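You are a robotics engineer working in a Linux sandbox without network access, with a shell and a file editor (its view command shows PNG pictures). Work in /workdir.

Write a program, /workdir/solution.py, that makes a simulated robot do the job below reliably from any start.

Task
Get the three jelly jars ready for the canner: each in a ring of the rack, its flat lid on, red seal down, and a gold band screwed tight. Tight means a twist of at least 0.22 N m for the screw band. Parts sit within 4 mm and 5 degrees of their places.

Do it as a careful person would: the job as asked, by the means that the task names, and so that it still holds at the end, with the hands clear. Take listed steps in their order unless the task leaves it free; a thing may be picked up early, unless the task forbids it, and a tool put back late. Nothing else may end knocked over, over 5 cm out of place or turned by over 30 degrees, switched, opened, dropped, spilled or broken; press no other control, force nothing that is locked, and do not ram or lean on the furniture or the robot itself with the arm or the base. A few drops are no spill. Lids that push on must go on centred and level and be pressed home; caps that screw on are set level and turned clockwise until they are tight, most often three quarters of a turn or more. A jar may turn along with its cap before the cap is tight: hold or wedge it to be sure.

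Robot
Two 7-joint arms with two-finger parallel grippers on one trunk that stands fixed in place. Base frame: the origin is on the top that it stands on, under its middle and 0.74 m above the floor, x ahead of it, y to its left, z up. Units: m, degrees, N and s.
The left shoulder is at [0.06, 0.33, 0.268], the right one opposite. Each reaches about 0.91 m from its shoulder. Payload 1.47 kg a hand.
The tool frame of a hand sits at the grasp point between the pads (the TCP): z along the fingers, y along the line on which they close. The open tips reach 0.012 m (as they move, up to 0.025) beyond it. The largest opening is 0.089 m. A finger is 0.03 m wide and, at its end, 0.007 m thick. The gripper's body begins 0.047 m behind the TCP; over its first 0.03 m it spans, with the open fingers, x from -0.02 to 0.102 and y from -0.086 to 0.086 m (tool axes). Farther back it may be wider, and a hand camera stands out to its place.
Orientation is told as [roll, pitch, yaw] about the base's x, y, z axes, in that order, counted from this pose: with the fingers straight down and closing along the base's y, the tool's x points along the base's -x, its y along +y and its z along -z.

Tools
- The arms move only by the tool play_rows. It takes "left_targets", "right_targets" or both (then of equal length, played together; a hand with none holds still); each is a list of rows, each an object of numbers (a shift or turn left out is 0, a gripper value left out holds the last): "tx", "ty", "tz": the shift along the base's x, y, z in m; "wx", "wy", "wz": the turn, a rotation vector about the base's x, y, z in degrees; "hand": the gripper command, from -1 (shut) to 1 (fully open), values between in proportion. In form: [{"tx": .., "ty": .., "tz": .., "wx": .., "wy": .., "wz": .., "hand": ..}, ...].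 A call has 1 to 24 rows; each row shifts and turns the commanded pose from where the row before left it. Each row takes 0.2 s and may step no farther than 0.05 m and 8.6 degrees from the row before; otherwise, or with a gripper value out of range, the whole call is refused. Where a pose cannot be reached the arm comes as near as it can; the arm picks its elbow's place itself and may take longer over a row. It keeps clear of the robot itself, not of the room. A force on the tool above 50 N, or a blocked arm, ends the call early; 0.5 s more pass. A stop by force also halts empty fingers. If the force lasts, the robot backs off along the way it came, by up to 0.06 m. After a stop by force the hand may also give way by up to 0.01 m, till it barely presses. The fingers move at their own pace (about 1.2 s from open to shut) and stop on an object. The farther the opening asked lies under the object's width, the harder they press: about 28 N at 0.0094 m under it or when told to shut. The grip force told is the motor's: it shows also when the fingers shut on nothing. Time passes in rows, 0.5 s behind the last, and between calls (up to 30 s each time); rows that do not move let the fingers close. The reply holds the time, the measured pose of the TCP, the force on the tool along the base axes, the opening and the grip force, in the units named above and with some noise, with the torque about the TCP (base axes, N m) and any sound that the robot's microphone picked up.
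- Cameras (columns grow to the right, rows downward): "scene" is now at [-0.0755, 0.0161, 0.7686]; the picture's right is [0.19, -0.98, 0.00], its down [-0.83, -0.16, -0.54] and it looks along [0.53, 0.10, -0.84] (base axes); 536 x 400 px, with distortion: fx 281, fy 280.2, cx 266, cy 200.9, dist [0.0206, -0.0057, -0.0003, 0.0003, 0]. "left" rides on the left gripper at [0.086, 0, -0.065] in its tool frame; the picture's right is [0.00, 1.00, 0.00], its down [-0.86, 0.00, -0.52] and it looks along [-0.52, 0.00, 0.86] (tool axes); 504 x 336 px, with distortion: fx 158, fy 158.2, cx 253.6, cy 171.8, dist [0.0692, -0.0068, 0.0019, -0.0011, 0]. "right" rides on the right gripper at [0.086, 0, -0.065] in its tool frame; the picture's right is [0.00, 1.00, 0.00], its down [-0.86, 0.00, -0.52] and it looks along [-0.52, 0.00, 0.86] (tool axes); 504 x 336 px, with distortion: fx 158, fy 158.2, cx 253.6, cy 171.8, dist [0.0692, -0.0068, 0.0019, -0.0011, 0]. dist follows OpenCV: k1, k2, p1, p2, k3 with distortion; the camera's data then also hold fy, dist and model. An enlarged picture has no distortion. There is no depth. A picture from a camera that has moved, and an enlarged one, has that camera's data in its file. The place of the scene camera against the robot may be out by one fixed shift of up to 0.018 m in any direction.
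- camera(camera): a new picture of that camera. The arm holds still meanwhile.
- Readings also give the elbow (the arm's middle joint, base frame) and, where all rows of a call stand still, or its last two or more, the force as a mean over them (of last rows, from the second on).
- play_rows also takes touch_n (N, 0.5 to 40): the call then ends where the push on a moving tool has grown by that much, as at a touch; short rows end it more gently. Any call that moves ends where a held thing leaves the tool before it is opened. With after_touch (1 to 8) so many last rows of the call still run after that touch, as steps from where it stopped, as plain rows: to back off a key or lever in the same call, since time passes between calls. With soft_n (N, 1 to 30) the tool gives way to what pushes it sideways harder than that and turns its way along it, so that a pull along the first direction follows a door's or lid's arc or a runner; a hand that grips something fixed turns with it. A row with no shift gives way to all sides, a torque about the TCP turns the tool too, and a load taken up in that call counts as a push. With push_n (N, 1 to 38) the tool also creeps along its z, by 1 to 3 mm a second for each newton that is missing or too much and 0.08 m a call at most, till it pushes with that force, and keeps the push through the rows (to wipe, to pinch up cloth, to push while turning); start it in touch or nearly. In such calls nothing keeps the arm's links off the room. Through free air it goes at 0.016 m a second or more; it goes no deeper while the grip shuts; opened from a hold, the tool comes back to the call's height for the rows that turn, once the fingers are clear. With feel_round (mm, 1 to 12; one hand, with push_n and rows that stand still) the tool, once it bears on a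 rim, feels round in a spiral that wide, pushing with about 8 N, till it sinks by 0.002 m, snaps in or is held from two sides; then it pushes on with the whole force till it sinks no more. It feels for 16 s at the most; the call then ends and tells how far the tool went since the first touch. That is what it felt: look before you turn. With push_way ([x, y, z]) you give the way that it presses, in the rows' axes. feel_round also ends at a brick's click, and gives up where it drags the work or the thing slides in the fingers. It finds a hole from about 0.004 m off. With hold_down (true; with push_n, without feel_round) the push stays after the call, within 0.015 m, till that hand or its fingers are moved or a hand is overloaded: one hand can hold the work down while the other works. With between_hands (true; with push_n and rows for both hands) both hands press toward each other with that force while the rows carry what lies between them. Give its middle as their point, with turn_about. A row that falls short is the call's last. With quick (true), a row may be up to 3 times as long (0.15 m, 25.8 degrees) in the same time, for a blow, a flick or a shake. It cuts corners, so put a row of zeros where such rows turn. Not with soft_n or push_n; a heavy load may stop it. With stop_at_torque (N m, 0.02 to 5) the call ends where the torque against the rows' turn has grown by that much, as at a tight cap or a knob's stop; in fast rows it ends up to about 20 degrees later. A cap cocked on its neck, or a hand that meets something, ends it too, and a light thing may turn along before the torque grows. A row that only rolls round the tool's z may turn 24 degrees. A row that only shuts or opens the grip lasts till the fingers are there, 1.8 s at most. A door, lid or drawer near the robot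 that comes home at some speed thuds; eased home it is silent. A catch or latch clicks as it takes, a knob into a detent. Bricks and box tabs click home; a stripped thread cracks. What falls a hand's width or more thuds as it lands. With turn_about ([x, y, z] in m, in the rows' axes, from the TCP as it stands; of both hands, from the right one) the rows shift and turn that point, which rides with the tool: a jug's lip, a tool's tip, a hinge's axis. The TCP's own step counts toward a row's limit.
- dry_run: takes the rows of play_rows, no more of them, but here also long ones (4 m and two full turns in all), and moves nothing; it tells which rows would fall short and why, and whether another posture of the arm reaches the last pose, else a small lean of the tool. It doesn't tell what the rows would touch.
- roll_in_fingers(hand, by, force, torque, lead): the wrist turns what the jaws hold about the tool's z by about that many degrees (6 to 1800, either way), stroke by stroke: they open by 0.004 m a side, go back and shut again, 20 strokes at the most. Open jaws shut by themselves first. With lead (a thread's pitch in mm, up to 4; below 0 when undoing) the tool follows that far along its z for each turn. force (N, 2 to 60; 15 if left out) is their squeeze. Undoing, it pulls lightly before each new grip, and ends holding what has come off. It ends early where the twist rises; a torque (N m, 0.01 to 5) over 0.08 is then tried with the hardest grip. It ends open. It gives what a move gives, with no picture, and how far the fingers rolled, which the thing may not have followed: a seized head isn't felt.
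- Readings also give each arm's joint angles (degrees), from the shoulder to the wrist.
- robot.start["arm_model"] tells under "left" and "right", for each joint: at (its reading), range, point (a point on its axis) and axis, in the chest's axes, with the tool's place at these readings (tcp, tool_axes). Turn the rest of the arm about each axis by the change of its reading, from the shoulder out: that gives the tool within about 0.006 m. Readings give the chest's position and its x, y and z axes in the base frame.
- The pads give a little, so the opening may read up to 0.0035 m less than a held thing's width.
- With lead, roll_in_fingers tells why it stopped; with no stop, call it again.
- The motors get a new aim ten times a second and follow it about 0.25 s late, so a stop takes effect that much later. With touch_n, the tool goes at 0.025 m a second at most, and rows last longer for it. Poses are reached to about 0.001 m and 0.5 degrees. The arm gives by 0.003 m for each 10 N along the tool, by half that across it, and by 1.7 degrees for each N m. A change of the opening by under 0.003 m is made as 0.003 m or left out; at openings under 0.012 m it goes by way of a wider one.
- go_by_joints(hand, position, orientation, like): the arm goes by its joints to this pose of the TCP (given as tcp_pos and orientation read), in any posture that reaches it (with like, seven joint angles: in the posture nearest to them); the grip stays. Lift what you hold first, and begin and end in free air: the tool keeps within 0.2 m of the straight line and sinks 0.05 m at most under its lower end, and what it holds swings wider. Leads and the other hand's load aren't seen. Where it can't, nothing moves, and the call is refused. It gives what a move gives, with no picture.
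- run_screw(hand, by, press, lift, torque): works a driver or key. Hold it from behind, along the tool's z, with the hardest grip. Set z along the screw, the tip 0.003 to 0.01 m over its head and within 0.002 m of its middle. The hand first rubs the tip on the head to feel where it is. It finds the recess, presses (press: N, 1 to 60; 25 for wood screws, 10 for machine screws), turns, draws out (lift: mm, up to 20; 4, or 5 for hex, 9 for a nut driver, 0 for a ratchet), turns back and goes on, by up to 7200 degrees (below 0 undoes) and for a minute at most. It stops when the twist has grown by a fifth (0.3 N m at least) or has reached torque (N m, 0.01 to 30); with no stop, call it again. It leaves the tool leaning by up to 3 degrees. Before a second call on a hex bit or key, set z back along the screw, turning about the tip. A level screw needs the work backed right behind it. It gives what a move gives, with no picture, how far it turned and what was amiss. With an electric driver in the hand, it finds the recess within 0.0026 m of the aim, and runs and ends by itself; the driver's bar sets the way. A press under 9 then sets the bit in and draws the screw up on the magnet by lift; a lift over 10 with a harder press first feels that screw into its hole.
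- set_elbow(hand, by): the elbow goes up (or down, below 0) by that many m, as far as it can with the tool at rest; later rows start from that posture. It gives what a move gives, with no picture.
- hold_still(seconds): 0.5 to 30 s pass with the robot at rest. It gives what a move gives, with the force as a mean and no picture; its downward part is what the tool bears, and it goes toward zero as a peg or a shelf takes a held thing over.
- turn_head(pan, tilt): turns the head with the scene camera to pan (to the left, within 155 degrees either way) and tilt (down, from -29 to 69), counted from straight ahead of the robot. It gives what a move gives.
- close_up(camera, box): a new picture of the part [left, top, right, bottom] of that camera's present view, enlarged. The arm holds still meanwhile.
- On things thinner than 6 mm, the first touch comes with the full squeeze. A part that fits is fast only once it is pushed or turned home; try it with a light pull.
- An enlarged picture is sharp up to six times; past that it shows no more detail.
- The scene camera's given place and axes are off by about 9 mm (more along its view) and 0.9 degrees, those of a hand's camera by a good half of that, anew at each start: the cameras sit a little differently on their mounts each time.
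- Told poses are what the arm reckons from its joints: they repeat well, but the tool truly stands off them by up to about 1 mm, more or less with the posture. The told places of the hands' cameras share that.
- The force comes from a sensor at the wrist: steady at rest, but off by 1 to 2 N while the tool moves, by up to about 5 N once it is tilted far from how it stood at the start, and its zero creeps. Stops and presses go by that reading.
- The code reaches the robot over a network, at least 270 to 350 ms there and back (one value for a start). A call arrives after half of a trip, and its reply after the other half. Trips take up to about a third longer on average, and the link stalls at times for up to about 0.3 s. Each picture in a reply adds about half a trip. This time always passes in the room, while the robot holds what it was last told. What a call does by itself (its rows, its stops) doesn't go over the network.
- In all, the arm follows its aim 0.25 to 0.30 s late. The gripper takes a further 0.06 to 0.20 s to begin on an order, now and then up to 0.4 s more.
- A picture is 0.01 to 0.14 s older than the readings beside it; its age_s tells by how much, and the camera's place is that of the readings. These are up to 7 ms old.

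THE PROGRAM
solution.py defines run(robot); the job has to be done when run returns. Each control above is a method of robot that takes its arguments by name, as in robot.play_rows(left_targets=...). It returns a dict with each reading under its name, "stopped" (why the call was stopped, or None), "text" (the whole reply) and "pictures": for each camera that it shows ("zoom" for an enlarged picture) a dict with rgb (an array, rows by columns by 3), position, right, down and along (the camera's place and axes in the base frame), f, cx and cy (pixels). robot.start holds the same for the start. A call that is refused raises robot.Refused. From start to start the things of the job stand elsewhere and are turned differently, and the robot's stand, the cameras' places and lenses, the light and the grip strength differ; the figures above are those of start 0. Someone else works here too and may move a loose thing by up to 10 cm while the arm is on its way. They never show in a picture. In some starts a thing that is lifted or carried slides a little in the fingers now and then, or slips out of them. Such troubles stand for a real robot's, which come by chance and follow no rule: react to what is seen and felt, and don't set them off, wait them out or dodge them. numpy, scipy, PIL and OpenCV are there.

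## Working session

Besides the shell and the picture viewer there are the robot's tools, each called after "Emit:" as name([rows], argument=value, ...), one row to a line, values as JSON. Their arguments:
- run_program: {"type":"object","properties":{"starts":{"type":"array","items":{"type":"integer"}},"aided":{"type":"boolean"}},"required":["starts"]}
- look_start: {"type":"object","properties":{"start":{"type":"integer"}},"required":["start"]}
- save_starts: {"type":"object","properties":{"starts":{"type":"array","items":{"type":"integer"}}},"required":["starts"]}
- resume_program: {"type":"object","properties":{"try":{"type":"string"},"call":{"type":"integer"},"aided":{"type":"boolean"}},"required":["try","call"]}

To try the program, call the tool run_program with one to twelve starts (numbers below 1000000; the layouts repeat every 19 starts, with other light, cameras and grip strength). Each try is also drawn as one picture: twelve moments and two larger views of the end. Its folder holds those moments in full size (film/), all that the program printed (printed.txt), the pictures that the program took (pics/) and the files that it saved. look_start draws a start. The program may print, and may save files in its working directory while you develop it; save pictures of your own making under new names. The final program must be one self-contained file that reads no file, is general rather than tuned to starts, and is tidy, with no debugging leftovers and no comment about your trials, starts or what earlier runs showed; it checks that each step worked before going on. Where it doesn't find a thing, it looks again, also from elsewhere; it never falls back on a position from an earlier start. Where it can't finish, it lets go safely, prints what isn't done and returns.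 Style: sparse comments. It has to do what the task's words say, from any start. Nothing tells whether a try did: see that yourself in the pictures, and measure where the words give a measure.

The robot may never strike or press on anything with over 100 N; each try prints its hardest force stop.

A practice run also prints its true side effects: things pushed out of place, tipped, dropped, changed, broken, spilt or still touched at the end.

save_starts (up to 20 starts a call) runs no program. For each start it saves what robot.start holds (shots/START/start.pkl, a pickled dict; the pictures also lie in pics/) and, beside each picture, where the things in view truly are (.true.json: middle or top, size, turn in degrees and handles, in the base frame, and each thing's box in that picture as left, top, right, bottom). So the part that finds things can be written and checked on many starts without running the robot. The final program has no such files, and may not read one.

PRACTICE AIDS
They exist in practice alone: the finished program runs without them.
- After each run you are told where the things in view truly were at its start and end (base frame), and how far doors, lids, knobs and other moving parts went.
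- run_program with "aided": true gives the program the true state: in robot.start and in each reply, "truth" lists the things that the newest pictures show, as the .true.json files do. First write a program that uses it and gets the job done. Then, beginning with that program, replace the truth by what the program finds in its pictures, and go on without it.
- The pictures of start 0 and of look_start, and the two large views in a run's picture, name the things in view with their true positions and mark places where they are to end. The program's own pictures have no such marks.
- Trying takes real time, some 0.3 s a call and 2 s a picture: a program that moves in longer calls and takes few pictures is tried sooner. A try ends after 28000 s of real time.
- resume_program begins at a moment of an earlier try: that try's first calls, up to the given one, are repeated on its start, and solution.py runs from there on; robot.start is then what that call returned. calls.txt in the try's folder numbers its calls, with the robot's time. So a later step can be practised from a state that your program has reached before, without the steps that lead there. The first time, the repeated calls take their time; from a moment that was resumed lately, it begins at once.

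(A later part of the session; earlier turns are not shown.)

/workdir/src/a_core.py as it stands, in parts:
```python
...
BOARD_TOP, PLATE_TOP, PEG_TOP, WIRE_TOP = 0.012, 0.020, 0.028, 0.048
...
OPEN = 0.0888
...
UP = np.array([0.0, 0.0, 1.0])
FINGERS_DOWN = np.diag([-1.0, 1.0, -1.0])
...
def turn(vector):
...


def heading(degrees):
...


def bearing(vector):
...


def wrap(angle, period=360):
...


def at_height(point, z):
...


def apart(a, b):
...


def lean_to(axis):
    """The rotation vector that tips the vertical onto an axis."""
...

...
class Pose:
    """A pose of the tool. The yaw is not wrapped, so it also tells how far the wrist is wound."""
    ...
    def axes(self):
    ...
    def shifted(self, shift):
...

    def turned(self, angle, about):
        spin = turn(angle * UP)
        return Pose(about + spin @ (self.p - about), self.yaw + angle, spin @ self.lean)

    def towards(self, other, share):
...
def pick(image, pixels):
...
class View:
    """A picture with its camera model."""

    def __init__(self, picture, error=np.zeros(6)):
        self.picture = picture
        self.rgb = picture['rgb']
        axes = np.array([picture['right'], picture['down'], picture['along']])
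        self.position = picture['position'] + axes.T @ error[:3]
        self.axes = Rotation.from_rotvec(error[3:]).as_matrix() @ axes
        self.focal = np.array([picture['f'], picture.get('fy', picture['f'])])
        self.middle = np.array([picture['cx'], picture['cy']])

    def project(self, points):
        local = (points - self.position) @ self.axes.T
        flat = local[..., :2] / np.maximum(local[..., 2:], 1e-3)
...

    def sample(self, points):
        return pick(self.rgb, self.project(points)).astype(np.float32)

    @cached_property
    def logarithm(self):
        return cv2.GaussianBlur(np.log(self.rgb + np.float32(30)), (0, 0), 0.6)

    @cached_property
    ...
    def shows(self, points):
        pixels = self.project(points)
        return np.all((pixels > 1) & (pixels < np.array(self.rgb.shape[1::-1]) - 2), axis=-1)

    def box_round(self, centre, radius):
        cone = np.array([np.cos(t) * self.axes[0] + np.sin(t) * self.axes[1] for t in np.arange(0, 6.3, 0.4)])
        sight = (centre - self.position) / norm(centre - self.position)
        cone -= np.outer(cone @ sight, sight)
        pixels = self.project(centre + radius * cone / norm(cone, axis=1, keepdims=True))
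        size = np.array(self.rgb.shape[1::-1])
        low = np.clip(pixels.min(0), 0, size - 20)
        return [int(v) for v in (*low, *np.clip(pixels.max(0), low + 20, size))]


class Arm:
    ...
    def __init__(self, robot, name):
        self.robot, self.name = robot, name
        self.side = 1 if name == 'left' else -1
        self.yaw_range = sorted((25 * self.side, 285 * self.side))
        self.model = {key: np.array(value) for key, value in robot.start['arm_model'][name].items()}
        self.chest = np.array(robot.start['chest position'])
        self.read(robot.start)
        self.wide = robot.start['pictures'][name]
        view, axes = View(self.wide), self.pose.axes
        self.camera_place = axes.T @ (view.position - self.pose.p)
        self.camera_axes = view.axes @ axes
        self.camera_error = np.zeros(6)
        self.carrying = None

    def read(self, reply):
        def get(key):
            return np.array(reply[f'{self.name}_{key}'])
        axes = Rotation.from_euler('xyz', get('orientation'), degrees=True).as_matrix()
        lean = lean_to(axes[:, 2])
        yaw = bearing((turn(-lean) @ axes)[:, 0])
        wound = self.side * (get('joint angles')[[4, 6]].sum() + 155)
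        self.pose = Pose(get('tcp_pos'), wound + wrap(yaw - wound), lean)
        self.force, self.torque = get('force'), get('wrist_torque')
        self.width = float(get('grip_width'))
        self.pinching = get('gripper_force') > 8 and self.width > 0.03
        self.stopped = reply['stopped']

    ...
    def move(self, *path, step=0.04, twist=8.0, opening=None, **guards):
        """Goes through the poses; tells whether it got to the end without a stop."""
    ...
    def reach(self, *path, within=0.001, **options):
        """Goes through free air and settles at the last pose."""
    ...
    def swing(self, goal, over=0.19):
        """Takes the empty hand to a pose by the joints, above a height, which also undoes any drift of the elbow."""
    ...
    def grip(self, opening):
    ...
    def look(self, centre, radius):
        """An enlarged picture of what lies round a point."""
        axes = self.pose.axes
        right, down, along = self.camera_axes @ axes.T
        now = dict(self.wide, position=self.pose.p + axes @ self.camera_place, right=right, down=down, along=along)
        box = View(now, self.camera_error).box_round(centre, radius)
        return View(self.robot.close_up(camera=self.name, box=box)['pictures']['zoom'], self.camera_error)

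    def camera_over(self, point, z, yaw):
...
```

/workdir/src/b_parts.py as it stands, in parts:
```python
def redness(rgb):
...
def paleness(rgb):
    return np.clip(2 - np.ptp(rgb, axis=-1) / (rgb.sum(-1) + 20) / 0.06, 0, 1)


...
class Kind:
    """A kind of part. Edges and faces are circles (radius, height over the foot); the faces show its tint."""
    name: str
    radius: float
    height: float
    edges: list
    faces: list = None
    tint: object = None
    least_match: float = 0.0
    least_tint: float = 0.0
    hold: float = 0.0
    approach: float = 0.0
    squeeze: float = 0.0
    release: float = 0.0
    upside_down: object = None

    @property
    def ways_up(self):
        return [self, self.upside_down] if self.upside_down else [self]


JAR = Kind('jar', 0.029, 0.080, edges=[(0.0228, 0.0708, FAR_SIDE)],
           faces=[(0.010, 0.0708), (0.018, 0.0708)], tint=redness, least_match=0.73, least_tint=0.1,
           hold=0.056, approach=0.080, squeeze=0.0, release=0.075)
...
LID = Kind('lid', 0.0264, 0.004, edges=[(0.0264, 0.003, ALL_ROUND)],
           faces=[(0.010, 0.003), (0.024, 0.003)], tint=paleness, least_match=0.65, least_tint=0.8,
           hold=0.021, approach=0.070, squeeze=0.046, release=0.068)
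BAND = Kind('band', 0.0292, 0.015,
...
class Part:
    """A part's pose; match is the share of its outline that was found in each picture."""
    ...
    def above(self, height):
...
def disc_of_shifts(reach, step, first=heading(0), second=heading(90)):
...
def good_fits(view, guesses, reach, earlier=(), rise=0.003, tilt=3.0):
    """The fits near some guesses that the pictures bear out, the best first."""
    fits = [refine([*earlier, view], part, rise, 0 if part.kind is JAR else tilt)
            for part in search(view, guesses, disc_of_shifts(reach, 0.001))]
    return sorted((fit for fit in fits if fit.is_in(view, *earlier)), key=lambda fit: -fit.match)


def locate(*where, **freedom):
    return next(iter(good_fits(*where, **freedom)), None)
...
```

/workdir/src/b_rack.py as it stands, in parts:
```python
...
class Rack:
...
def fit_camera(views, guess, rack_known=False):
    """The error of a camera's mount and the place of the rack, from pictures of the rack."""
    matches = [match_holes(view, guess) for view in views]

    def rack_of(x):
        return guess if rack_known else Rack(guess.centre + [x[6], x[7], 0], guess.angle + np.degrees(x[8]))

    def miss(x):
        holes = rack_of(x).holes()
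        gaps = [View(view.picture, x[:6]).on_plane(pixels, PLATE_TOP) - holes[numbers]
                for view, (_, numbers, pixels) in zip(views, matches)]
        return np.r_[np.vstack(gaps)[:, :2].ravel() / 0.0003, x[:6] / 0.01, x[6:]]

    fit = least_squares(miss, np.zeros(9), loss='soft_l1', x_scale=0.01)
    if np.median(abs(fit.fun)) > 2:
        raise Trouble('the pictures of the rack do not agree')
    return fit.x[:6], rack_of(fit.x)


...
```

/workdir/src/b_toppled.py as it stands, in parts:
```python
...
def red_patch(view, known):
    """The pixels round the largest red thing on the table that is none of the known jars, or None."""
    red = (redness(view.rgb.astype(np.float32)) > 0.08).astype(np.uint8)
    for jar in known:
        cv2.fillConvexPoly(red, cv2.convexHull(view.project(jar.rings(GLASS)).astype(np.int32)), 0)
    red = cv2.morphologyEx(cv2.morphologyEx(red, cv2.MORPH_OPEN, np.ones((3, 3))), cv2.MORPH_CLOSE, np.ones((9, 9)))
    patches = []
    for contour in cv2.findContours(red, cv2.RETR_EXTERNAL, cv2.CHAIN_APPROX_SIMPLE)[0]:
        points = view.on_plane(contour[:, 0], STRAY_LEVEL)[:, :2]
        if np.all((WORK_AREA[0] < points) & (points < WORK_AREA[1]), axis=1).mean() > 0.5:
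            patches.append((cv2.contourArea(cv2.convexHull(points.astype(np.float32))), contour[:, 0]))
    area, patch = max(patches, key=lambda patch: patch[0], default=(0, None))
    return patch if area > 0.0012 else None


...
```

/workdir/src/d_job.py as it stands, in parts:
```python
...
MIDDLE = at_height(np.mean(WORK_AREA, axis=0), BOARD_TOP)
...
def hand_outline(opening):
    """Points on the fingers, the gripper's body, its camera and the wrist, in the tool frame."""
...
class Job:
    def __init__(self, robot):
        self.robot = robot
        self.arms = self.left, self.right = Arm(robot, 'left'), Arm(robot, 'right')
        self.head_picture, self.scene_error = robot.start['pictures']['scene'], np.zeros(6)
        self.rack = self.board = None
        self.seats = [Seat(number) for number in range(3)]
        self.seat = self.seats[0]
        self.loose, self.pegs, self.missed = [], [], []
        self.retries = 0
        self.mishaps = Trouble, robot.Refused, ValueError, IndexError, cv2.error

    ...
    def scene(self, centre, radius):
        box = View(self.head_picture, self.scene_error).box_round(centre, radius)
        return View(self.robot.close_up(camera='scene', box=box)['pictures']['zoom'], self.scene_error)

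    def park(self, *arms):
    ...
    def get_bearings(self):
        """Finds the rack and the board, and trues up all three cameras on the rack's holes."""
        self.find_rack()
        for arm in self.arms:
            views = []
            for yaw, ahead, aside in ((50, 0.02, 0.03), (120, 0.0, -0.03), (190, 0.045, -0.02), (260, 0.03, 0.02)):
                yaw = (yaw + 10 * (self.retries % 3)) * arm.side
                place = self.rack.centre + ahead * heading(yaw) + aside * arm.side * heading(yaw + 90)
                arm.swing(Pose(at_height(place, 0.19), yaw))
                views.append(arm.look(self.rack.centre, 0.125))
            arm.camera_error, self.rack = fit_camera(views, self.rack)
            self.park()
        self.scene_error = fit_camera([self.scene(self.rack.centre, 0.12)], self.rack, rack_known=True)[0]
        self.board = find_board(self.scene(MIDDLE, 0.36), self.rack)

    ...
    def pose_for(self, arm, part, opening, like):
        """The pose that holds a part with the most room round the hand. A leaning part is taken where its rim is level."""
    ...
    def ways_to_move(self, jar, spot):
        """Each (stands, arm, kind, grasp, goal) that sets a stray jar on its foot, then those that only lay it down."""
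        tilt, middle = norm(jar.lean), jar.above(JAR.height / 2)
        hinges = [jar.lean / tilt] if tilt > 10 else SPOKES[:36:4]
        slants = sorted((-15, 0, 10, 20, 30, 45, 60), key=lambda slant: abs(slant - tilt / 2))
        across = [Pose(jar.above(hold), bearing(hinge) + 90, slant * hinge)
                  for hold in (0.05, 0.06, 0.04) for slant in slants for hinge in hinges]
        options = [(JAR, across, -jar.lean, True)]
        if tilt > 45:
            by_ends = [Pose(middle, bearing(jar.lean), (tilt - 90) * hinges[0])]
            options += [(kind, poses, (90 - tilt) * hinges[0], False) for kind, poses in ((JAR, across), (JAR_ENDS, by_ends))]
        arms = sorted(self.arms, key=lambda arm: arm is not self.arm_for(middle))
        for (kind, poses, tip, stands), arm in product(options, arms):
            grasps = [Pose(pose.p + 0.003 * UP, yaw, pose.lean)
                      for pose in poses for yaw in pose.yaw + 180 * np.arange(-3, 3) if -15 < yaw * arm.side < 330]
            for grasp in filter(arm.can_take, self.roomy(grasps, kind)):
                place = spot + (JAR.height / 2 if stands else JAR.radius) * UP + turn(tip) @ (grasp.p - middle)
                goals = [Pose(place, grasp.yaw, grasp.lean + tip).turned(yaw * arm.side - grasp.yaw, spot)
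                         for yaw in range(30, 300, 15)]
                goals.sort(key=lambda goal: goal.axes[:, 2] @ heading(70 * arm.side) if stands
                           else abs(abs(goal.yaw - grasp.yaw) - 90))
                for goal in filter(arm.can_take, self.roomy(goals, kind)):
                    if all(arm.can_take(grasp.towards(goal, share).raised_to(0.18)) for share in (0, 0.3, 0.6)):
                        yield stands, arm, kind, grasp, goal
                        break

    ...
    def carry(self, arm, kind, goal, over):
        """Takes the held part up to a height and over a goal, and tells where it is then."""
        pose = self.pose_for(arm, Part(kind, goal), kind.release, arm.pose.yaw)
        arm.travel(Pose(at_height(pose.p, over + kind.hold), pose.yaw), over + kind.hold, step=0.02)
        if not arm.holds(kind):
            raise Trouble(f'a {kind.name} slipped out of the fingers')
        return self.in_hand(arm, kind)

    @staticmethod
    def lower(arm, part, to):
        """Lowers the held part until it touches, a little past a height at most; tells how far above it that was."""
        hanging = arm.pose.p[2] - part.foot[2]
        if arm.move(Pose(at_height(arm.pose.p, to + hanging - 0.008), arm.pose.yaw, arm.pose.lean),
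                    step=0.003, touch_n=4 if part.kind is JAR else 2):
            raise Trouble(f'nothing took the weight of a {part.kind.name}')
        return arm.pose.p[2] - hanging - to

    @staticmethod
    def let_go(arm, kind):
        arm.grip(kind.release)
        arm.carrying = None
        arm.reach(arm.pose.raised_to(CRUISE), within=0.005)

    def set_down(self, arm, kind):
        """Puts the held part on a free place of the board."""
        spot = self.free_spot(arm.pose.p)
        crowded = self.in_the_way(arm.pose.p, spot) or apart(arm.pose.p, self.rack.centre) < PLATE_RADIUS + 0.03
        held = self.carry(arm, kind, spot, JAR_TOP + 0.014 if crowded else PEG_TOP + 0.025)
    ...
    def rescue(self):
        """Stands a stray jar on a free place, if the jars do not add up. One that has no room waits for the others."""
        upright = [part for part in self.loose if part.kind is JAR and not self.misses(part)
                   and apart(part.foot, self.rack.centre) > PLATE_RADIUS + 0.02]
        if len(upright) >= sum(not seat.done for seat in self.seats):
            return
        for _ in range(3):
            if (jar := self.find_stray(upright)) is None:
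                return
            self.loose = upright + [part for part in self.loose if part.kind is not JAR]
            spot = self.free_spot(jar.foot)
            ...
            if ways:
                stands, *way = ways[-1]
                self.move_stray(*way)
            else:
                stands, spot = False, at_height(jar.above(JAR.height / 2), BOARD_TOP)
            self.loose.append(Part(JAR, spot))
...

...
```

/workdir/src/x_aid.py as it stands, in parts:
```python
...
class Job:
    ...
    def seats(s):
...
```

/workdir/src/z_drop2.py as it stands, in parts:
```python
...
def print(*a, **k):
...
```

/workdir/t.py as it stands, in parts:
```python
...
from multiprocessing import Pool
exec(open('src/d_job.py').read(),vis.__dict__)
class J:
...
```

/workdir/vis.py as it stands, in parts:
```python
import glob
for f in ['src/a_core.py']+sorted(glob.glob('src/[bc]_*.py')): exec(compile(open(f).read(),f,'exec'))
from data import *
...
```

```bash
cd /workdir; sed -i 's/, 100)/, -55 + 360 - 0 if False else YAW)/g; s/-55 + 360 - 0 if False else YAW/YAW/g' src/z_exp.py; sed -i 's/    arm.swing(Pose(at_height(c, 0.16), YAW))/    self.seat = self.seats[0]; YAW = self.pose_for(arm, Part(LID, at_height(c, BOARD_TOP)), 0.07, 100).yaw; print(YAW)\n    arm.swing(Pose(at_height(c, 0.16), YAW))/' src/z_exp.py; ./build.sh a_core.py b_parts.py b_rack.py b_toppled.py d_job.py y_res.py z_dbg.py z_exp.py; head -12 src/z_exp.py
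```

```text
def _exp(self, seats):
    arm = self.left
    def lid():
        self.scene(MIDDLE, 0.36)
        return [t for t in SPY.truth if t['name'] == 'flat lid' and t['centre'][2] < 0.05 and t['tilt'] > 90][0]
    self.park(); t = lid(); c = np.array(t['centre'])
    self.seat = self.seats[0]; YAW = self.pose_for(arm, Part(LID, at_height(c, BOARD_TOP)), 0.07, 100).yaw; print(YAW)
    arm.swing(Pose(at_height(c, 0.16), YAW))
    for name, pre, push, squeeze, lift in VARIANTS:
        arm.reach(Pose(at_height(c, 0.07), YAW), opening=0.066)
        p = locate(arm.look(c, 0.05), [Part(LID.upside_down, at_height(c, BOARD_TOP))], 0.01); c = p.foot
        arm.reach(Pose(at_height(c, 0.042), YAW), opening=pre)
```

Emit:
resume_program(try="032_start35", call=219, aided=true)

```text
start 35: the program ran to its end; ended at 486 s after 54 calls; force stops 0; side effects: none; picture: runs/034_start35/film.png
truly, at the start (base frame, m): jelly jar middle [0.432, -0.249, 0.052], turned -25.0 degrees; flat lid middle [0.485, 0.175, 0.03], turned 90.0 degrees; jelly jar middle [0.284, -0.267, 0.052], turned 148.0 degrees; flat lid middle [0.485, 0.243, 0.03], turned 90.0 degrees; jelly jar middle [0.476, -0.137, 0.052], turned -157.0 degrees; flat lid middle [0.485, 0.311, 0.03], turned 90.0 degrees; screw band middle [0.579, 0.095, 0.02], turned -125.0 degrees; screw band middle [0.342, 0.301, 0.02], turned 63.0 degrees; screw band middle [0.451, 0.407, 0.008], turned -35.0 degrees; canning rack middle [0.4, 0.025, 0.03], turned 90.0 degrees; parts board middle [0.43, 0.025, 0.014], turned 90.0 degrees; leaflet middle [0.165, 0.014, 0.133], turned 90.0 degrees
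truly, at the end (base frame, m): jelly jar middle [0.348, 0.024, 0.06], turned -25.0 degrees; flat lid middle [0.508, 0.089, 0.014], turned 111.0 degrees; jelly jar middle [0.426, -0.023, 0.06], turned 85.0 degrees; flat lid middle [0.426, -0.023, 0.1], turned -35.0 degrees; jelly jar middle [0.427, 0.07, 0.06], turned -157.0 degrees; flat lid middle [0.349, 0.025, 0.1], turned 40.0 degrees; screw band middle [0.579, 0.095, 0.02], turned -126.0 degrees; screw band middle [0.342, 0.301, 0.02], turned 63.0 degrees; screw band middle [0.451, 0.407, 0.008], turned -35.0 degrees; parts board middle [0.43, 0.025, 0.014], turned 90.0 degrees; canning rack middle [0.4, 0.025, 0.03], turned 90.0 degrees; leaflet middle [0.165, 0.014, 0.133], turned 90.0 degrees
55.0
A touch 0.0334 [ 0.7 -0.2  0.2] 0.058 then 0.0334 0.2 grip (np.float64(0.037), array([-0.3,  0.3,  1.1]), 0.0456, np.False_, 'stopped in row 1 (left hand): the held thing left the tool; the commanded pose is now the measured one') lifted 0.0456 False [([0.503, 0.092, 0.014], 180)]
B touch 0.0338 [0.  0.2 0. ] 0.058 then 0.0338 0.0 grip (np.float64(0.035), array([0. , 0.2, 2.3]), 0.0512, np.False_, None) lifted 0.0508 False [([0.504, 0.091, 0.014], 180)]
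C touch 0.0334 [0.1 0.  0.7] 0.058 then 0.0334 0.7 grip (np.float64(0.0348), array([0.1, 0.5, 2.2]), 0.0512, np.False_, None) lifted 0.0516 False [([0.503, 0.091, 0.032], 180)]
D touch 0.0362 [0.2 0.2 3.5] 0.0496 then 0.0362 3.5 grip (np.float64(0.0368), array([-1.2,  1.7,  7. ]), 0.046, np.False_, None) lifted 0.046 False [([0.504, 0.091, 0.014], 180)]
E touch 0.0336 [0.3 0.1 0.3] 0.058 then 0.0346 -0.4 grip (np.float64(0.0361), array([-0.2,  0.4,  2.4]), 0.0504, np.False_, None) lifted 0.05 False [([0.505, 0.09, 0.014], 180)]
F touch 0.0336 [0.1 0.1 0.6] 0.0584 then 0.0336 0.6 grip (np.float64(0.0353), array([ 0.4, -0.2,  2.9]), 0.0508, np.False_, None) lifted 0.0504 False [([0.508, 0.089, 0.014], 180)]
```

```bash
cd /workdir; cat > src/z_exp.py <<'E'
def _exp(self, seats):
    arm = self.left
    def lid():
        self.scene(MIDDLE, 0.36)
        return [t for t in SPY.truth if t['name'] == 'flat lid' and t['centre'][2] < 0.05 and t['tilt'] > 90][0]
    self.park(); t = lid(); c = np.array(t['centre'])
    self.seat = self.seats[0]; YAW = self.pose_for(arm, Part(LID, at_height(c, BOARD_TOP)), 0.07, 100).yaw
    arm.swing(Pose(at_height(c, 0.16), YAW))
    for z, squeeze in VARIANTS:
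        arm.reach(Pose(at_height(c, 0.07), YAW), opening=0.066)
        p = locate(arm.look(c, 0.05), [Part(LID.upside_down, at_height(c, BOARD_TOP))], 0.01); c = p.foot
        arm.reach(Pose(at_height(c, 0.042), YAW), opening=0.058)
        rows = arm.rows([Pose(at_height(c, z), YAW)], 0.002, 8) + [{'hand': 2 * squeeze / OPEN - 1}, {'tx': 0.0}]
        reply = self.robot.play_rows(left_targets=rows); arm.read(reply)
        r = (round(arm.pose.p[2], 4), arm.force.tolist(), arm.width, reply['left_gripper_force'], arm.stopped and arm.stopped[30:60])
        arm.move(arm.pose.shifted(0.02 * UP), step=0.004)
        g = SPY.state['left_gripper_force']
        arm.look(c, 0.05)
        t = [t for t in SPY.truth if t['name'] == 'flat lid' and apart(t['centre'], c) < 0.03]
        print(z, squeeze, 'grip', *r, 'lifted', arm.width, g, [(u['centre'][2], u['tilt']) for u in t], SPY.n)
        if t and t[0]['centre'][2] > 0.02:
            arm.move(arm.pose.shifted(-0.025 * UP), step=0.003, touch_n=2)
        arm.grip(0.066)
        if t: c = np.array(t[0]['centre'])
    raise KeyboardInterrupt
Job.step = _exp
VARIANTS = [(z, s) for z in (0.032, 0.030, 0.028) for s in (0.0515, 0.050, 0.046, 0.0)]
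_run2 = run
def run(robot):
    with suppress(KeyboardInterrupt): _run2(robot)
E
./build.sh a_core.py b_parts.py b_rack.py b_toppled.py d_job.py y_res.py z_dbg.py z_exp.py
```

```text
(no output)
```

Emit:
resume_program(try="032_start35", call=219, aided=true)

```text
start 35: the program ran to its end; ended at 554 s after 91 calls; force stops 1, the hardest at 50 N; side effects: none; picture: runs/035_start35/film.png
truly, at the start (base frame, m): jelly jar middle [0.432, -0.249, 0.052], turned -25.0 degrees; flat lid middle [0.485, 0.175, 0.03], turned 90.0 degrees; jelly jar middle [0.284, -0.267, 0.052], turned 148.0 degrees; flat lid middle [0.485, 0.243, 0.03], turned 90.0 degrees; jelly jar middle [0.476, -0.137, 0.052], turned -157.0 degrees; flat lid middle [0.485, 0.311, 0.03], turned 90.0 degrees; screw band middle [0.579, 0.095, 0.02], turned -125.0 degrees; screw band middle [0.342, 0.301, 0.02], turned 63.0 degrees; screw band middle [0.451, 0.407, 0.008], turned -35.0 degrees; canning rack middle [0.4, 0.025, 0.03], turned 90.0 degrees; parts board middle [0.43, 0.025, 0.014], turned 90.0 degrees; leaflet middle [0.165, 0.014, 0.133], turned 90.0 degrees
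truly, at the end (base frame, m): jelly jar middle [0.348, 0.024, 0.06], turned -25.0 degrees; flat lid middle [0.557, 0.055, 0.014], turned 115.0 degrees; jelly jar middle [0.426, -0.023, 0.06], turned 85.0 degrees; flat lid middle [0.426, -0.023, 0.1], turned -35.0 degrees; jelly jar middle [0.427, 0.07, 0.06], turned -157.0 degrees; flat lid middle [0.349, 0.025, 0.1], turned 40.0 degrees; screw band middle [0.588, 0.093, 0.018], turned -116.0 degrees; screw band middle [0.342, 0.301, 0.02], turned 63.0 degrees; screw band middle [0.451, 0.407, 0.008], turned -35.0 degrees; parts board middle [0.43, 0.025, 0.014], turned 90.0 degrees; canning rack middle [0.4, 0.025, 0.03], turned 90.0 degrees; leaflet middle [0.165, 0.014, 0.133], turned 90.0 degrees
0.032 0.0515 grip 0.0347 [-2.0, 1.5, 5.4] 0.052 2.9 None lifted 0.0512 0.1 [(0.014, 180)] 230
0.032 0.05 grip 0.0357 [-0.1, 0.3, 2.5] 0.0496 0.2 the held thing left the tool;  lifted 0.0492 0.3 [(0.014, 180)] 238
0.032 0.046 grip 0.039 [0.0, 0.3, 5.0] 0.0392 5.7 the held thing left the tool;  lifted 0.0456 0.1 [(0.014, 180)] 245
0.032 0.0 grip 0.037 [-2.1, 1.5, 10.1] 0.046 27.3 None lifted 0.0192 1.0 [(0.014, 180)] 252
0.03 0.0515 grip 0.0356 [-2.3, 1.5, 9.0] 0.05 5.2 None lifted 0.052 0.0 [(0.014, 180)] 260
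0.03 0.05 grip 0.0359 [0.3, 0.4, 2.5] 0.0496 0.3  the held thing left the tool; lifted 0.0496 0.1 [(0.014, 180)] 267
0.03 0.046 grip 0.0364 [-2.1, 2.0, 9.4] 0.0464 6.7 None lifted 0.0464 0.1 [(0.014, 180)] 274
0.03 0.0 grip 0.0372 [-2.8, 2.4, 11.5] 0.046 27.4 None lifted 0.0312 1.3 [(0.014, 180)] 281
0.028 0.0515 grip 0.0363 [-0.5, 0.9, 2.1] 0.0476 0.2  the held thing left the tool; lifted 0.052 0.1 [(0.014, 180)] 288
0.028 0.05 grip 0.0357 [-0.1, 0.7, 1.8] 0.0504 0.0  the held thing left the tool; lifted 0.0504 0.0 [(0.014, 180)] 295
0.028 0.046 grip 0.0365 [0.2, 0.7, 1.6] 0.0464 0.4  the held thing left the tool; lifted 0.0464 0.2 [(0.014, 180)] 302
0.028 0.0 grip 0.0367 [-4.0, 2.8, 14.3] 0.046 27.0 None lifted 0.0292 2.2 [(0.014, 180)] 309
```

```bash
cd /workdir; cat > src/z_exp.py <<'E'
def _exp(self, seats):
    arm = self.left
    def lid():
        self.scene(MIDDLE, 0.36)
        return [t for t in SPY.truth if t['name'] == 'flat lid' and t['centre'][2] < 0.05 and t['tilt'] > 90][0]
    self.park(); t = lid(); c = np.array(t['centre'])
    self.seat = self.seats[0]; YAW = self.pose_for(arm, Part(LID, at_height(c, BOARD_TOP)), 0.07, 100).yaw
    arm.swing(Pose(at_height(c, 0.16), YAW))
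    for tilt, off, squeeze in VARIANTS:
        arm.reach(Pose(at_height(c, 0.07), YAW), opening=0.066)
        p = locate(arm.look(c, 0.05), [Part(LID.upside_down, at_height(c, BOARD_TOP))], 0.01); c = p.foot
        pose = Pose(np.zeros(3), YAW, tilt * heading(YAW + 90))
        corners = np.array([[x, 0, 0.0214] for x in (-off, off)]) @ pose.axes.T
        pose = pose.shifted(at_height(c, BOARD_TOP) - corners[corners[:, 2].argmin()])
        arm.reach(pose.shifted(0.012 * UP), opening=0.058)
        arm.move(pose.shifted(-0.006 * UP), step=0.002, touch_n=2)
        z0 = arm.pose.p[2] - pose.p[2]
        arm.grip(squeeze)
        r = (round(z0, 4), round(arm.pose.p[2] - pose.p[2], 4), arm.force.tolist(), arm.width, SPY.state['left_gripper_force'], arm.stopped and arm.stopped[30:60])
        arm.move(arm.pose.shifted(0.02 * UP), step=0.004)
        g = SPY.state['left_gripper_force']
        arm.look(c, 0.05)
        t = [t for t in SPY.truth if t['name'] == 'flat lid' and apart(t['centre'], c) < 0.03]
        print(tilt, off, squeeze, 'grip', *r, 'lifted', arm.width, g, [(u['centre'], u['tilt']) for u in t], SPY.n)
        if t and t[0]['centre'][2] > 0.02:
            arm.move(arm.pose.shifted(-0.025 * UP), step=0.003, touch_n=2)
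        arm.grip(0.066)
        if t: c = np.array(t[0]['centre'])
    raise KeyboardInterrupt
Job.step = _exp
VARIANTS = [(t, o, s) for t, o in ((8, 0.010), (20, 0.010), (20, 0.015), (32, 0.012)) for s in (0.0505, 0.046)]
_run2 = run
def run(robot):
    with suppress(KeyboardInterrupt): _run2(robot)
E
./build.sh a_core.py b_parts.py b_rack.py b_toppled.py d_job.py y_res.py z_dbg.py z_exp.py; python3 - <<'E'
import sys; sys.argv=['']
exec(open('/workdir/plan.py').read())
for t in (20,-20):
    p=Pose(np.array([0.5,0.094,0.035]),55,t*heading(145)); print(t,p.axes[:,2], (p.p+hand_outline(0.06)@p.axes.T)[:,2].min(), p.p+p.axes@[0.105,0,-0.05], p.p+p.axes@[0,0,-0.15])
E
```

```text
20 [-0.1962 -0.2802 -0.9397] 0.01038673751248714 [0.4532 0.0272 0.1179] [0.5294 0.136  0.176 ]
-20 [ 0.1962  0.2802 -0.9397] 0.01038673751248714 [ 0.4336 -0.0008  0.0461] [0.4706 0.052  0.176 ]
```

Emit:
resume_program(try="032_start35", call=219, aided=true)

```text
start 35: the program ran to its end; ended at 534 s after 80 calls; force stops 0; side effects: none; picture: runs/036_start35/film.png
truly, at the start (base frame, m): jelly jar middle [0.432, -0.249, 0.052], turned -25.0 degrees; flat lid middle [0.485, 0.175, 0.03], turned 90.0 degrees; jelly jar middle [0.284, -0.267, 0.052], turned 148.0 degrees; flat lid middle [0.485, 0.243, 0.03], turned 90.0 degrees; jelly jar middle [0.476, -0.137, 0.052], turned -157.0 degrees; flat lid middle [0.485, 0.311, 0.03], turned 90.0 degrees; screw band middle [0.579, 0.095, 0.02], turned -125.0 degrees; screw band middle [0.342, 0.301, 0.02], turned 63.0 degrees; screw band middle [0.451, 0.407, 0.008], turned -35.0 degrees; canning rack middle [0.4, 0.025, 0.03], turned 90.0 degrees; parts board middle [0.43, 0.025, 0.014], turned 90.0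 degrees; leaflet middle [0.165, 0.014, 0.133], turned 90.0 degrees
truly, at the end (base frame, m): jelly jar middle [0.348, 0.024, 0.06], turned -25.0 degrees; flat lid middle [0.496, 0.091, 0.014], turned 111.0 degrees; jelly jar middle [0.426, -0.023, 0.06], turned 85.0 degrees; flat lid middle [0.426, -0.023, 0.1], turned -35.0 degrees; jelly jar middle [0.427, 0.07, 0.06], turned -157.0 degrees; flat lid middle [0.349, 0.025, 0.1], turned 40.0 degrees; screw band middle [0.579, 0.095, 0.02], turned -126.0 degrees; screw band middle [0.342, 0.301, 0.02], turned 63.0 degrees; screw band middle [0.451, 0.407, 0.008], turned -35.0 degrees; parts board middle [0.43, 0.025, 0.014], turned 90.0 degrees; canning rack middle [0.4, 0.025, 0.03], turned 90.0 degrees; leaflet middle [0.165, 0.014, 0.133], turned 90.0 degrees
8 0.01 0.0505 grip 0.0046 0.0054 [-0.4, 1.2, 2.3] 0.0516 0.7 None lifted 0.0512 0.1 [([0.5, 0.094, 0.014], 180)] 231
8 0.01 0.046 grip 0.0046 0.0065 [-1.2, 1.4, 3.0] 0.0464 1.4 None lifted 0.046 0.1 [([0.5, 0.094, 0.014], 180)] 239
20 0.01 0.0505 grip 0.0017 0.003 [-0.3, 0.7, 2.3] 0.0516 2.5 None lifted 0.0516 3.1 [([0.499, 0.093, 0.033], 180)] 247
20 0.01 0.046 grip 0.0018 0.0032 [1.5, 0.0, 2.0] 0.0516 16.7 None lifted 0.0516 16.9 [([0.499, 0.093, 0.033], 180)] 256
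20 0.015 0.0505 grip 0.0004 0.0015 [0.1, 1.6, 1.8] 0.0516 1.8 None lifted 0.0516 2.1 [([0.498, 0.092, 0.033], 180)] 267
20 0.015 0.046 grip 0.0006 0.0016 [0.3, 1.1, 2.3] 0.0516 16.5 None lifted 0.0516 16.6 [([0.498, 0.092, 0.032], 180)] 277
32 0.012 0.0505 grip 0.0018 0.0027 [0.4, 0.6, 1.6] 0.0516 2.8 None lifted 0.0516 2.7 [([0.497, 0.092, 0.033], 180)] 287
32 0.012 0.046 grip 0.0017 0.0028 [1.5, -0.2, 2.3] 0.0516 17.0 None lifted 0.0516 16.8 [([0.497, 0.092, 0.032], 180)] 297
```

```bash
cd /workdir; n=$(grep -n "out of reach" runs/032_start36/trace.txt | head -1 | cut -d: -f1); sed -n "$((n-22)),$((n+2))p" runs/032_start36/trace.txt | grep "#" | cut -c1-420; echo; n=$(grep -n "out of reach" runs/032_start37/trace.txt | head -1 | cut -d: -f1); sed -n "$((n-28)),$((n+2))p" runs/032_start37/trace.txt | grep "#" | cut -c1-420; echo;  n=$(grep -n "met something" runs/032_start40/trace.txt | head -1 | cut -d: -f1); sed -n "$((n-36)),$((n+2))p" runs/032_start40/trace.txt | grep -v "^ *\(jar\|lid\)" | grep "#\|fetch" | sed 's/ q\[[^]]*\]//' | cut -c1-330
```

```text
   # note_loose -> [<lid [486.0, 244.0, 28.0] lean[0.0, 0.0] m0.99> <lid [486.0, 310.5, 28.0] lean[0.0, 0.0] m0.98> <lid [482.0, 28.0, 28.0] lean[0.0, 0.0] m0.89> <band [396.0, 272.0, 12.0] lean[0.0, 0.0] m0.94> <band [549.5, 64.0, 12.0] lean[0.0, 0.0] m0.92> <band [383.0, 362.6, 13.7] lean[-19.0, 0.0] m0.86>]
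   # next_pair lid -> [seat2 <lid [482.0, 28.0, 28.0] lean[0.0, 0.0] m0.89>]
   # fits []
   # fits [<jar [428.1, -21.0, 18.9] lean[-0.0, -0.0] m0.94>]
   # fits [<jar [428.0, -21.1, 20.2] lean[-0.0, 0.0] m0.80>]
   # inspect left seat2 -> <jar [428.0, -21.1, 20.2] lean[-0.0, 0.0] m0.80>
   # sits_right seat2 -> True
   # check left seat2 -> <jar [428.0, -21.1, 20.2] lean[-0.0, 0.0] m0.80>
   # pose_for left -> <pose [482.0, 28.0, 49.0] yaw180 lean[0.0, 0.0]>
   # fits [<lid [486.4, 26.9, 19.7] lean[-0.1, 39.9] m0.92>]
   # pose_for TROUBLE a lid is out of reach
   # fetch TROUBLE a lid is out of reach
   # serve TROUBLE a lid is out of reach

   # fits []
   # fetch TROUBLE a lid is no longer where it was seen
   # serve TROUBLE a lid is no longer where it was seen
   # recover -> None
   # STEP at call 172 [('jar', False), ('jar', False), ('jar', False)]
   # park -> None
   # note_loose -> [<lid [486.0, 242.0, 28.0] lean[0.0, 0.0] m0.99> <lid [479.9, 181.5, 12.8] lean[-0.0, -19.0] m0.95> <lid [420.0, 142.0, 28.0] lean[0.0, 0.0] m0.94> <band [287.5, 287.5, 12.0] lean[0.0, 0.0] m0.92> <band [494.0, 384.5, 12.0] lean[0.0, 0.0] m0.90> <band [556.0, 183.5, 12.0] lean[0.0, 0.0] m0.88>]
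   # next_pair lid -> [seat2 <lid [479.9, 181.5, 12.8] lean[-0.0, -19.0] m0.95>]
   # fits []
   # fits [<jar [428.4, -20.7, 19.4] lean[-0.0, 0.0] m0.95>]
   # fits [<jar [428.6, -20.8, 20.1] lean[-0.0, -0.0] m0.88>]
   # inspect left seat2 -> <jar [428.6, -20.8, 20.1] lean[-0.0, -0.0] m0.88>
   # sits_right seat2 -> True
   # check left seat2 -> <jar [428.6, -20.8, 20.1] lean[-0.0, -0.0] m0.88>
   # pose_for TROUBLE a lid is out of reach
   # fetch TROUBLE a lid is out of reach
   # serve TROUBLE a lid is out of reach

   # recover -> None
   # STEP at call 238 [('lid', False), ('jar', False), ('jar', False)]
   # park -> None
   # note_loose -> [<lid [453.5, 269.5, 28.0] lean[0.0, 0.0] m0.89> <lid [381.3, 128.7, 12.8] lean[-19.0, 0.0] m0.85> <band [540.5, 26.0, 12.0] lean[0.0, 0.0] m0.93> <band [402.5, 280.0, 12.0] lean[0.0, 0.0] m0.92> <band [399.0, 371.1, 13.7] lean[-19.0, 0.0] m0.85>]
   # next_pair lid -> [seat2 <lid [453.5, 269.5, 28.0] lean[0.0, 0.0] m0.89>]
   # fits []
   # fits [<jar [347.6, 27.2, 19.4] lean[0.0, -0.0] m0.96>]
   # fits [<jar [347.6, 27.2, 20.2] lean[-0.0, 0.0] m0.89>]
   # inspect left seat2 -> <jar [347.6, 27.2, 20.2] lean[-0.0, 0.0] m0.89>
   # sits_right seat2 -> True
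   # check left seat2 -> <jar [347.6, 27.2, 20.2] lean[-0.0, 0.0] m0.89>
   # pose_for left -> <pose [453.5, 269.5, 49.0] yaw230 lean[0.0, 0.0]>
246 play_rows move<reach<swing<fetch {} t448.2 l [0.347, 0.0273, 0.1902] [0.0, 0.0, -120.1] F[-0.5, 0.6, -0.6] T[-0.1, -0.08, 0.0] w0.0748 g0.2  
247 go_by_joints swing<fetch<serve<step  t450.3 l [0.4534, 0.2698, 0.1899] [-0.1, 0.1, -129.9] F[-0.3, 0.5, -0.4] T[-0.08, -0.06, 0.0] w0.0748 g0.0  
249 close_up look<fetch<serve<step 
   # fits [<lid [462.2, 274.7, 12.1] lean[0.2, 0.2] m0.95>]
   # pose_for left -> <pose [462.2, 274.7, 35.1] yaw205 lean[0.0, 0.0]>
251 close_up look<fetch<serve<step 
   # fits [<lid [462.2, 274.6, 12.2] lean[-0.1, 0.2] m0.94>]
   # pose_for left -> <pose [462.2, 274.6, 35.2] yaw205 lean[-0.0, 0.0]>
252 play_rows move<fetch<serve<step {'touch_n': 4} t459.7 l [0.4623, 0.2749, 0.0462] [0.0, 0.0, -155.1] F[-0.2, 0.5, 0.0] T[-0.06, -0.05, 0.01] w0.07 g0.0 stopped in row 3 (left hand): the force on the tool changed by as much as was asked; the c 
   # fetch TROUBLE the fingers met something beside a lid
   # serve TROUBLE the fingers met something beside a lid
```

```bash
cd /workdir; for k in jar lid band; do echo $k; grep -h "# in_hand .* $k ->" runs/0{29,30,31,32}_*/trace.txt | sed 's/.* m\([0-9.]*\)>/\1/' | sort -n | awk '{a[NR]=$1} END{for(i=1;i<=12&&i<=NR;i++) printf a[i]" "; print "... median",a[int(NR/2)],"n",NR}'; done; cat data.py
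```

```text
jar
0.00 0.00 0.00 0.00 0.00 0.00 0.00 0.00 0.00 0.00 0.00 0.55 ... median 0.70 n 67
lid
0.00 0.00 0.00 0.00 0.00 0.00 0.00 0.56 0.56 0.56 0.57 0.57 ... median 0.62 n 42
band
0.66 0.70 0.72 0.75 0.78 0.79 0.79 0.81 0.81 0.81 0.82 0.82 ... median 0.84 n 36
import pickle,glob,os,numpy as np
from PIL import Image
def load(run):
    out=[]; files=sorted(glob.glob(run+'/pics/*_zoom.png'),key=lambda f:int(os.path.basename(f).split('_')[0]))
    for e in pickle.load(open(run+'/log.pkl','rb')):
        if 'zoom' in e.get('pics',{}):
            e=dict(e); e['file']=files[len(out)]; e['run']=run; e['tag']='<'.join(w for w in e['who'][1:] if w not in('look','work','run'))
            e['cam']=e['kw']['camera']; out.append(e)
    return out
def pic(e):
    p=dict(e['pics']['zoom']); p['rgb']=np.array(Image.open(e['file']).convert('RGB')); return p
def sheet(ims,out='pics/a.png',cols=4,scale=1.0,labels=None):
    from PIL import ImageDraw
    ims=[Image.fromarray(np.clip(i,0,255).astype(np.uint8)).convert('RGB') if isinstance(i,np.ndarray) else i for i in ims]
    ims=[im.resize((int(im.width*scale),int(im.height*scale)),Image.LANCZOS) for im in ims]
    W=max(i.width for i in ims);H=max(i.height for i in ims); rows=(len(ims)+cols-1)//cols
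    M=Image.new('RGB',(W*cols,H*rows))
    for k,im in enumerate(ims):
        M.paste(im,((k%cols)*W,(k//cols)*H))
        if labels: ImageDraw.Draw(M).text(((k%cols)*W+3,(k//cols)*H+3),str(labels[k]),fill=(0,255,0))
    M.save(out)
```

```bash
cd /workdir; cp -r src src_bak4; python3 - <<'E'
import re
def sub(path, *pairs):
    s=open(path).read()
    for a,b in pairs:
        assert s.count(a)==1,(path,a,s.count(a))
        s=s.replace(a,b)
    open(path,'w').write(s)

sub('src/a_core.py',
('''    def turned(self, angle, about):
        spin = turn(angle * UP)
        return Pose(about + spin @ (self.p - about), self.yaw + angle, spin @ self.lean)
''','''    @staticmethod
    def of(place, rotation, yaw_like):
        lean = lean_to(rotation[:, 2])
        return Pose(place, yaw_like + wrap(bearing((turn(-lean) @ rotation)[:, 0]) - yaw_like), lean)

    def turned(self, angle, about):
        spin = turn(angle * UP)
        return Pose(about + spin @ (self.p - about), self.yaw + angle, spin @ self.lean)

    def tipped(self, tip, about):
        return Pose.of(about + turn(tip) @ (self.p - about), turn(tip) @ self.axes @ FINGERS_DOWN, self.yaw)
'''),
('''    """A picture with its camera model."""

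    def __init__(self, picture, error=np.zeros(6)):
        self.picture = picture
        self.rgb = picture['rgb']
''','''    """A picture with its camera model, trimmed for the error of the camera's mount and for its colour cast."""

    def __init__(self, picture, error=np.zeros(6), cast=1.0):
        self.picture, self.cast = picture, cast
        self.size = np.array(picture['rgb'].shape[1::-1])
'''),
('''    def sample(self, points):
        return pick(self.rgb, self.project(points)).astype(np.float32)
''','''    def sample(self, points):
        return pick(self.rgb, self.project(points))

    @cached_property
    def rgb(self):
        return np.minimum(self.picture['rgb'] / self.cast, 255).astype(np.float32)
'''),
("np.log(self.rgb + np.float32(30))","np.log(self.rgb + 30)"),
("(pixels < np.array(self.rgb.shape[1::-1]) - 2)","(pixels < self.size - 2)"),
('''        size = np.array(self.rgb.shape[1::-1])
        low = np.clip(pixels.min(0), 0, size - 20)
        return [int(v) for v in (*low, *np.clip(pixels.max(0), low + 20, size))]
''','''        low = np.clip(pixels.min(0), 0, self.size - 20)
        return [int(v) for v in (*low, *np.clip(pixels.max(0), low + 20, self.size))]
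'''),
("        self.camera_error = np.zeros(6)\n","        self.trim = ()\n"),
('''        axes = Rotation.from_euler('xyz', get('orientation'), degrees=True).as_matrix()
        lean = lean_to(axes[:, 2])
        yaw = bearing((turn(-lean) @ axes)[:, 0])
        wound = self.side * (get('joint angles')[[4, 6]].sum() + 155)
        self.pose = Pose(get('tcp_pos'), wound + wrap(yaw - wound), lean)
''','''        rotation = Rotation.from_euler('xyz', get('orientation'), degrees=True).as_matrix()
        self.pose = Pose.of(get('tcp_pos'), rotation, self.side * (get('joint angles')[[4, 6]].sum() + 155))
'''),
('''        box = View(now, self.camera_error).box_round(centre, radius)
        return View(self.robot.close_up(camera=self.name, box=box)['pictures']['zoom'], self.camera_error)
''','''        box = View(now, *self.trim).box_round(centre, radius)
        return View(self.robot.close_up(camera=self.name, box=box)['pictures']['zoom'], *self.trim)
'''))

sub('src/b_rack.py',
('''    """The error of a camera's mount and the place of the rack, from pictures of the rack."""''',
 '''    """A camera's trim and the place of the rack, from pictures of the holes in the rack's grey plate."""'''),
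('''    return fit.x[:6], rack_of(fit.x)
''','''    error, rack = fit.x[:6], rack_of(fit.x)
    greys = np.vstack([View(view.picture, error).sample(rack.centre + disc_of_shifts(0.08, 0.004)[None])[0] for view in views])
    greys = greys[(greys.min(1) > 40) & (greys.max(1) < 245)]
    cast = np.median(greys / greys.mean(1, keepdims=True), axis=0) if len(greys) > 100 else 1.0
    return (error, cast), rack
'''))
sub('src/b_toppled.py',("redness(view.rgb.astype(np.float32))","redness(view.rgb)"))
sub('src/b_parts.py',
("(rgb.sum(-1) + 20) / 0.06, 0, 1)","(rgb.sum(-1) + 20) / 0.07, 0, 1)"),
('''    """The fits near some guesses that the pictures bear out, the best first."""''','''    """The fits near some guesses that the pictures bear out; the best and least leaning come first."""'''),
("key=lambda fit: -fit.match)\n\n\ndef locate","key=lambda fit: 0.001 * norm(fit.lean) - fit.match)\n\n\ndef locate"),
('''    @property
    def face(self):''','''    @property
    def middle(self):
        return self.above(self.kind.height / 2)

    @property
    def face(self):'''),
("hold=0.021, approach=0.070,","hold=0.021, approach=0.062,"))

sub('src/d_job.py',
("        self.head_picture, self.scene_error = robot.start['pictures']['scene'], np.zeros(6)\n","        self.head_picture, self.head_trim = robot.start['pictures']['scene'], ()\n"),
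('''        box = View(self.head_picture, self.scene_error).box_round(centre, radius)
        return View(self.robot.close_up(camera='scene', box=box)['pictures']['zoom'], self.scene_error)
''','''        box = View(self.head_picture, *self.head_trim).box_round(centre, radius)
        return View(self.robot.close_up(camera='scene', box=box)['pictures']['zoom'], *self.head_trim)
'''),
("arm.camera_error, self.rack = fit_camera","arm.trim, self.rack = fit_camera"),
("self.scene_error = fit_camera","self.head_trim = fit_camera"),
("tilt, middle = norm(jar.lean), jar.above(JAR.height / 2)","tilt, middle = norm(jar.lean), jar.middle"),
("at_height(jar.above(JAR.height / 2), BOARD_TOP)","at_height(jar.middle, BOARD_TOP)"),
("to + hanging - 0.008), arm.pose.yaw, arm.pose.lean),\n                    step=0.003","to + min(hanging, part.kind.hold) - 0.008), arm.pose.yaw, arm.pose.lean),\n                    step=0.003"),
)
E
sed -n '/def pose_for/,/def free_spot/p' src/d_job.py
```

```text
    def pose_for(self, arm, part, opening, like):
        """The pose that holds a part with the most room round the hand. A leaning part is taken where its rim is level."""
        kind, askew = part.kind, norm(part.lean) > 7
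        hold = kind.hold + 0.002 * (kind is LID and abs(part.foot[2] - PEG_TOP) > 0.004)
        lean = part.lean * (askew and kind is not BAND)
        place = part.above(kind.height / 2) + (hold - kind.height / 2) * turn(lean)[:, 2]
        yaws = np.arange(arm.yaw_range[0], arm.yaw_range[1] + 1, 5.0)
        if askew:
            yaws = yaws[norm(part.lean) * abs(np.cos(np.radians(yaws - bearing(part.lean)))) < 3]
            if kind is BAND:
                place[2] = max(place[2] - 0.003, BOARD_TOP + hold)

        def room(pose):
            gap = self.clearance(place + hand_outline(opening) @ pose.axes.T, place)
            return min(gap, 0.025) - 2e-5 * abs(pose.yaw - like)

        for pose in sorted((Pose(place, yaw, lean) for yaw in yaws), key=room, reverse=True)[:12]:
            if arm.can_take(pose):
                return pose
        raise Trouble(f'a {kind.name} is out of reach')

    def free_spot(self, near):
```

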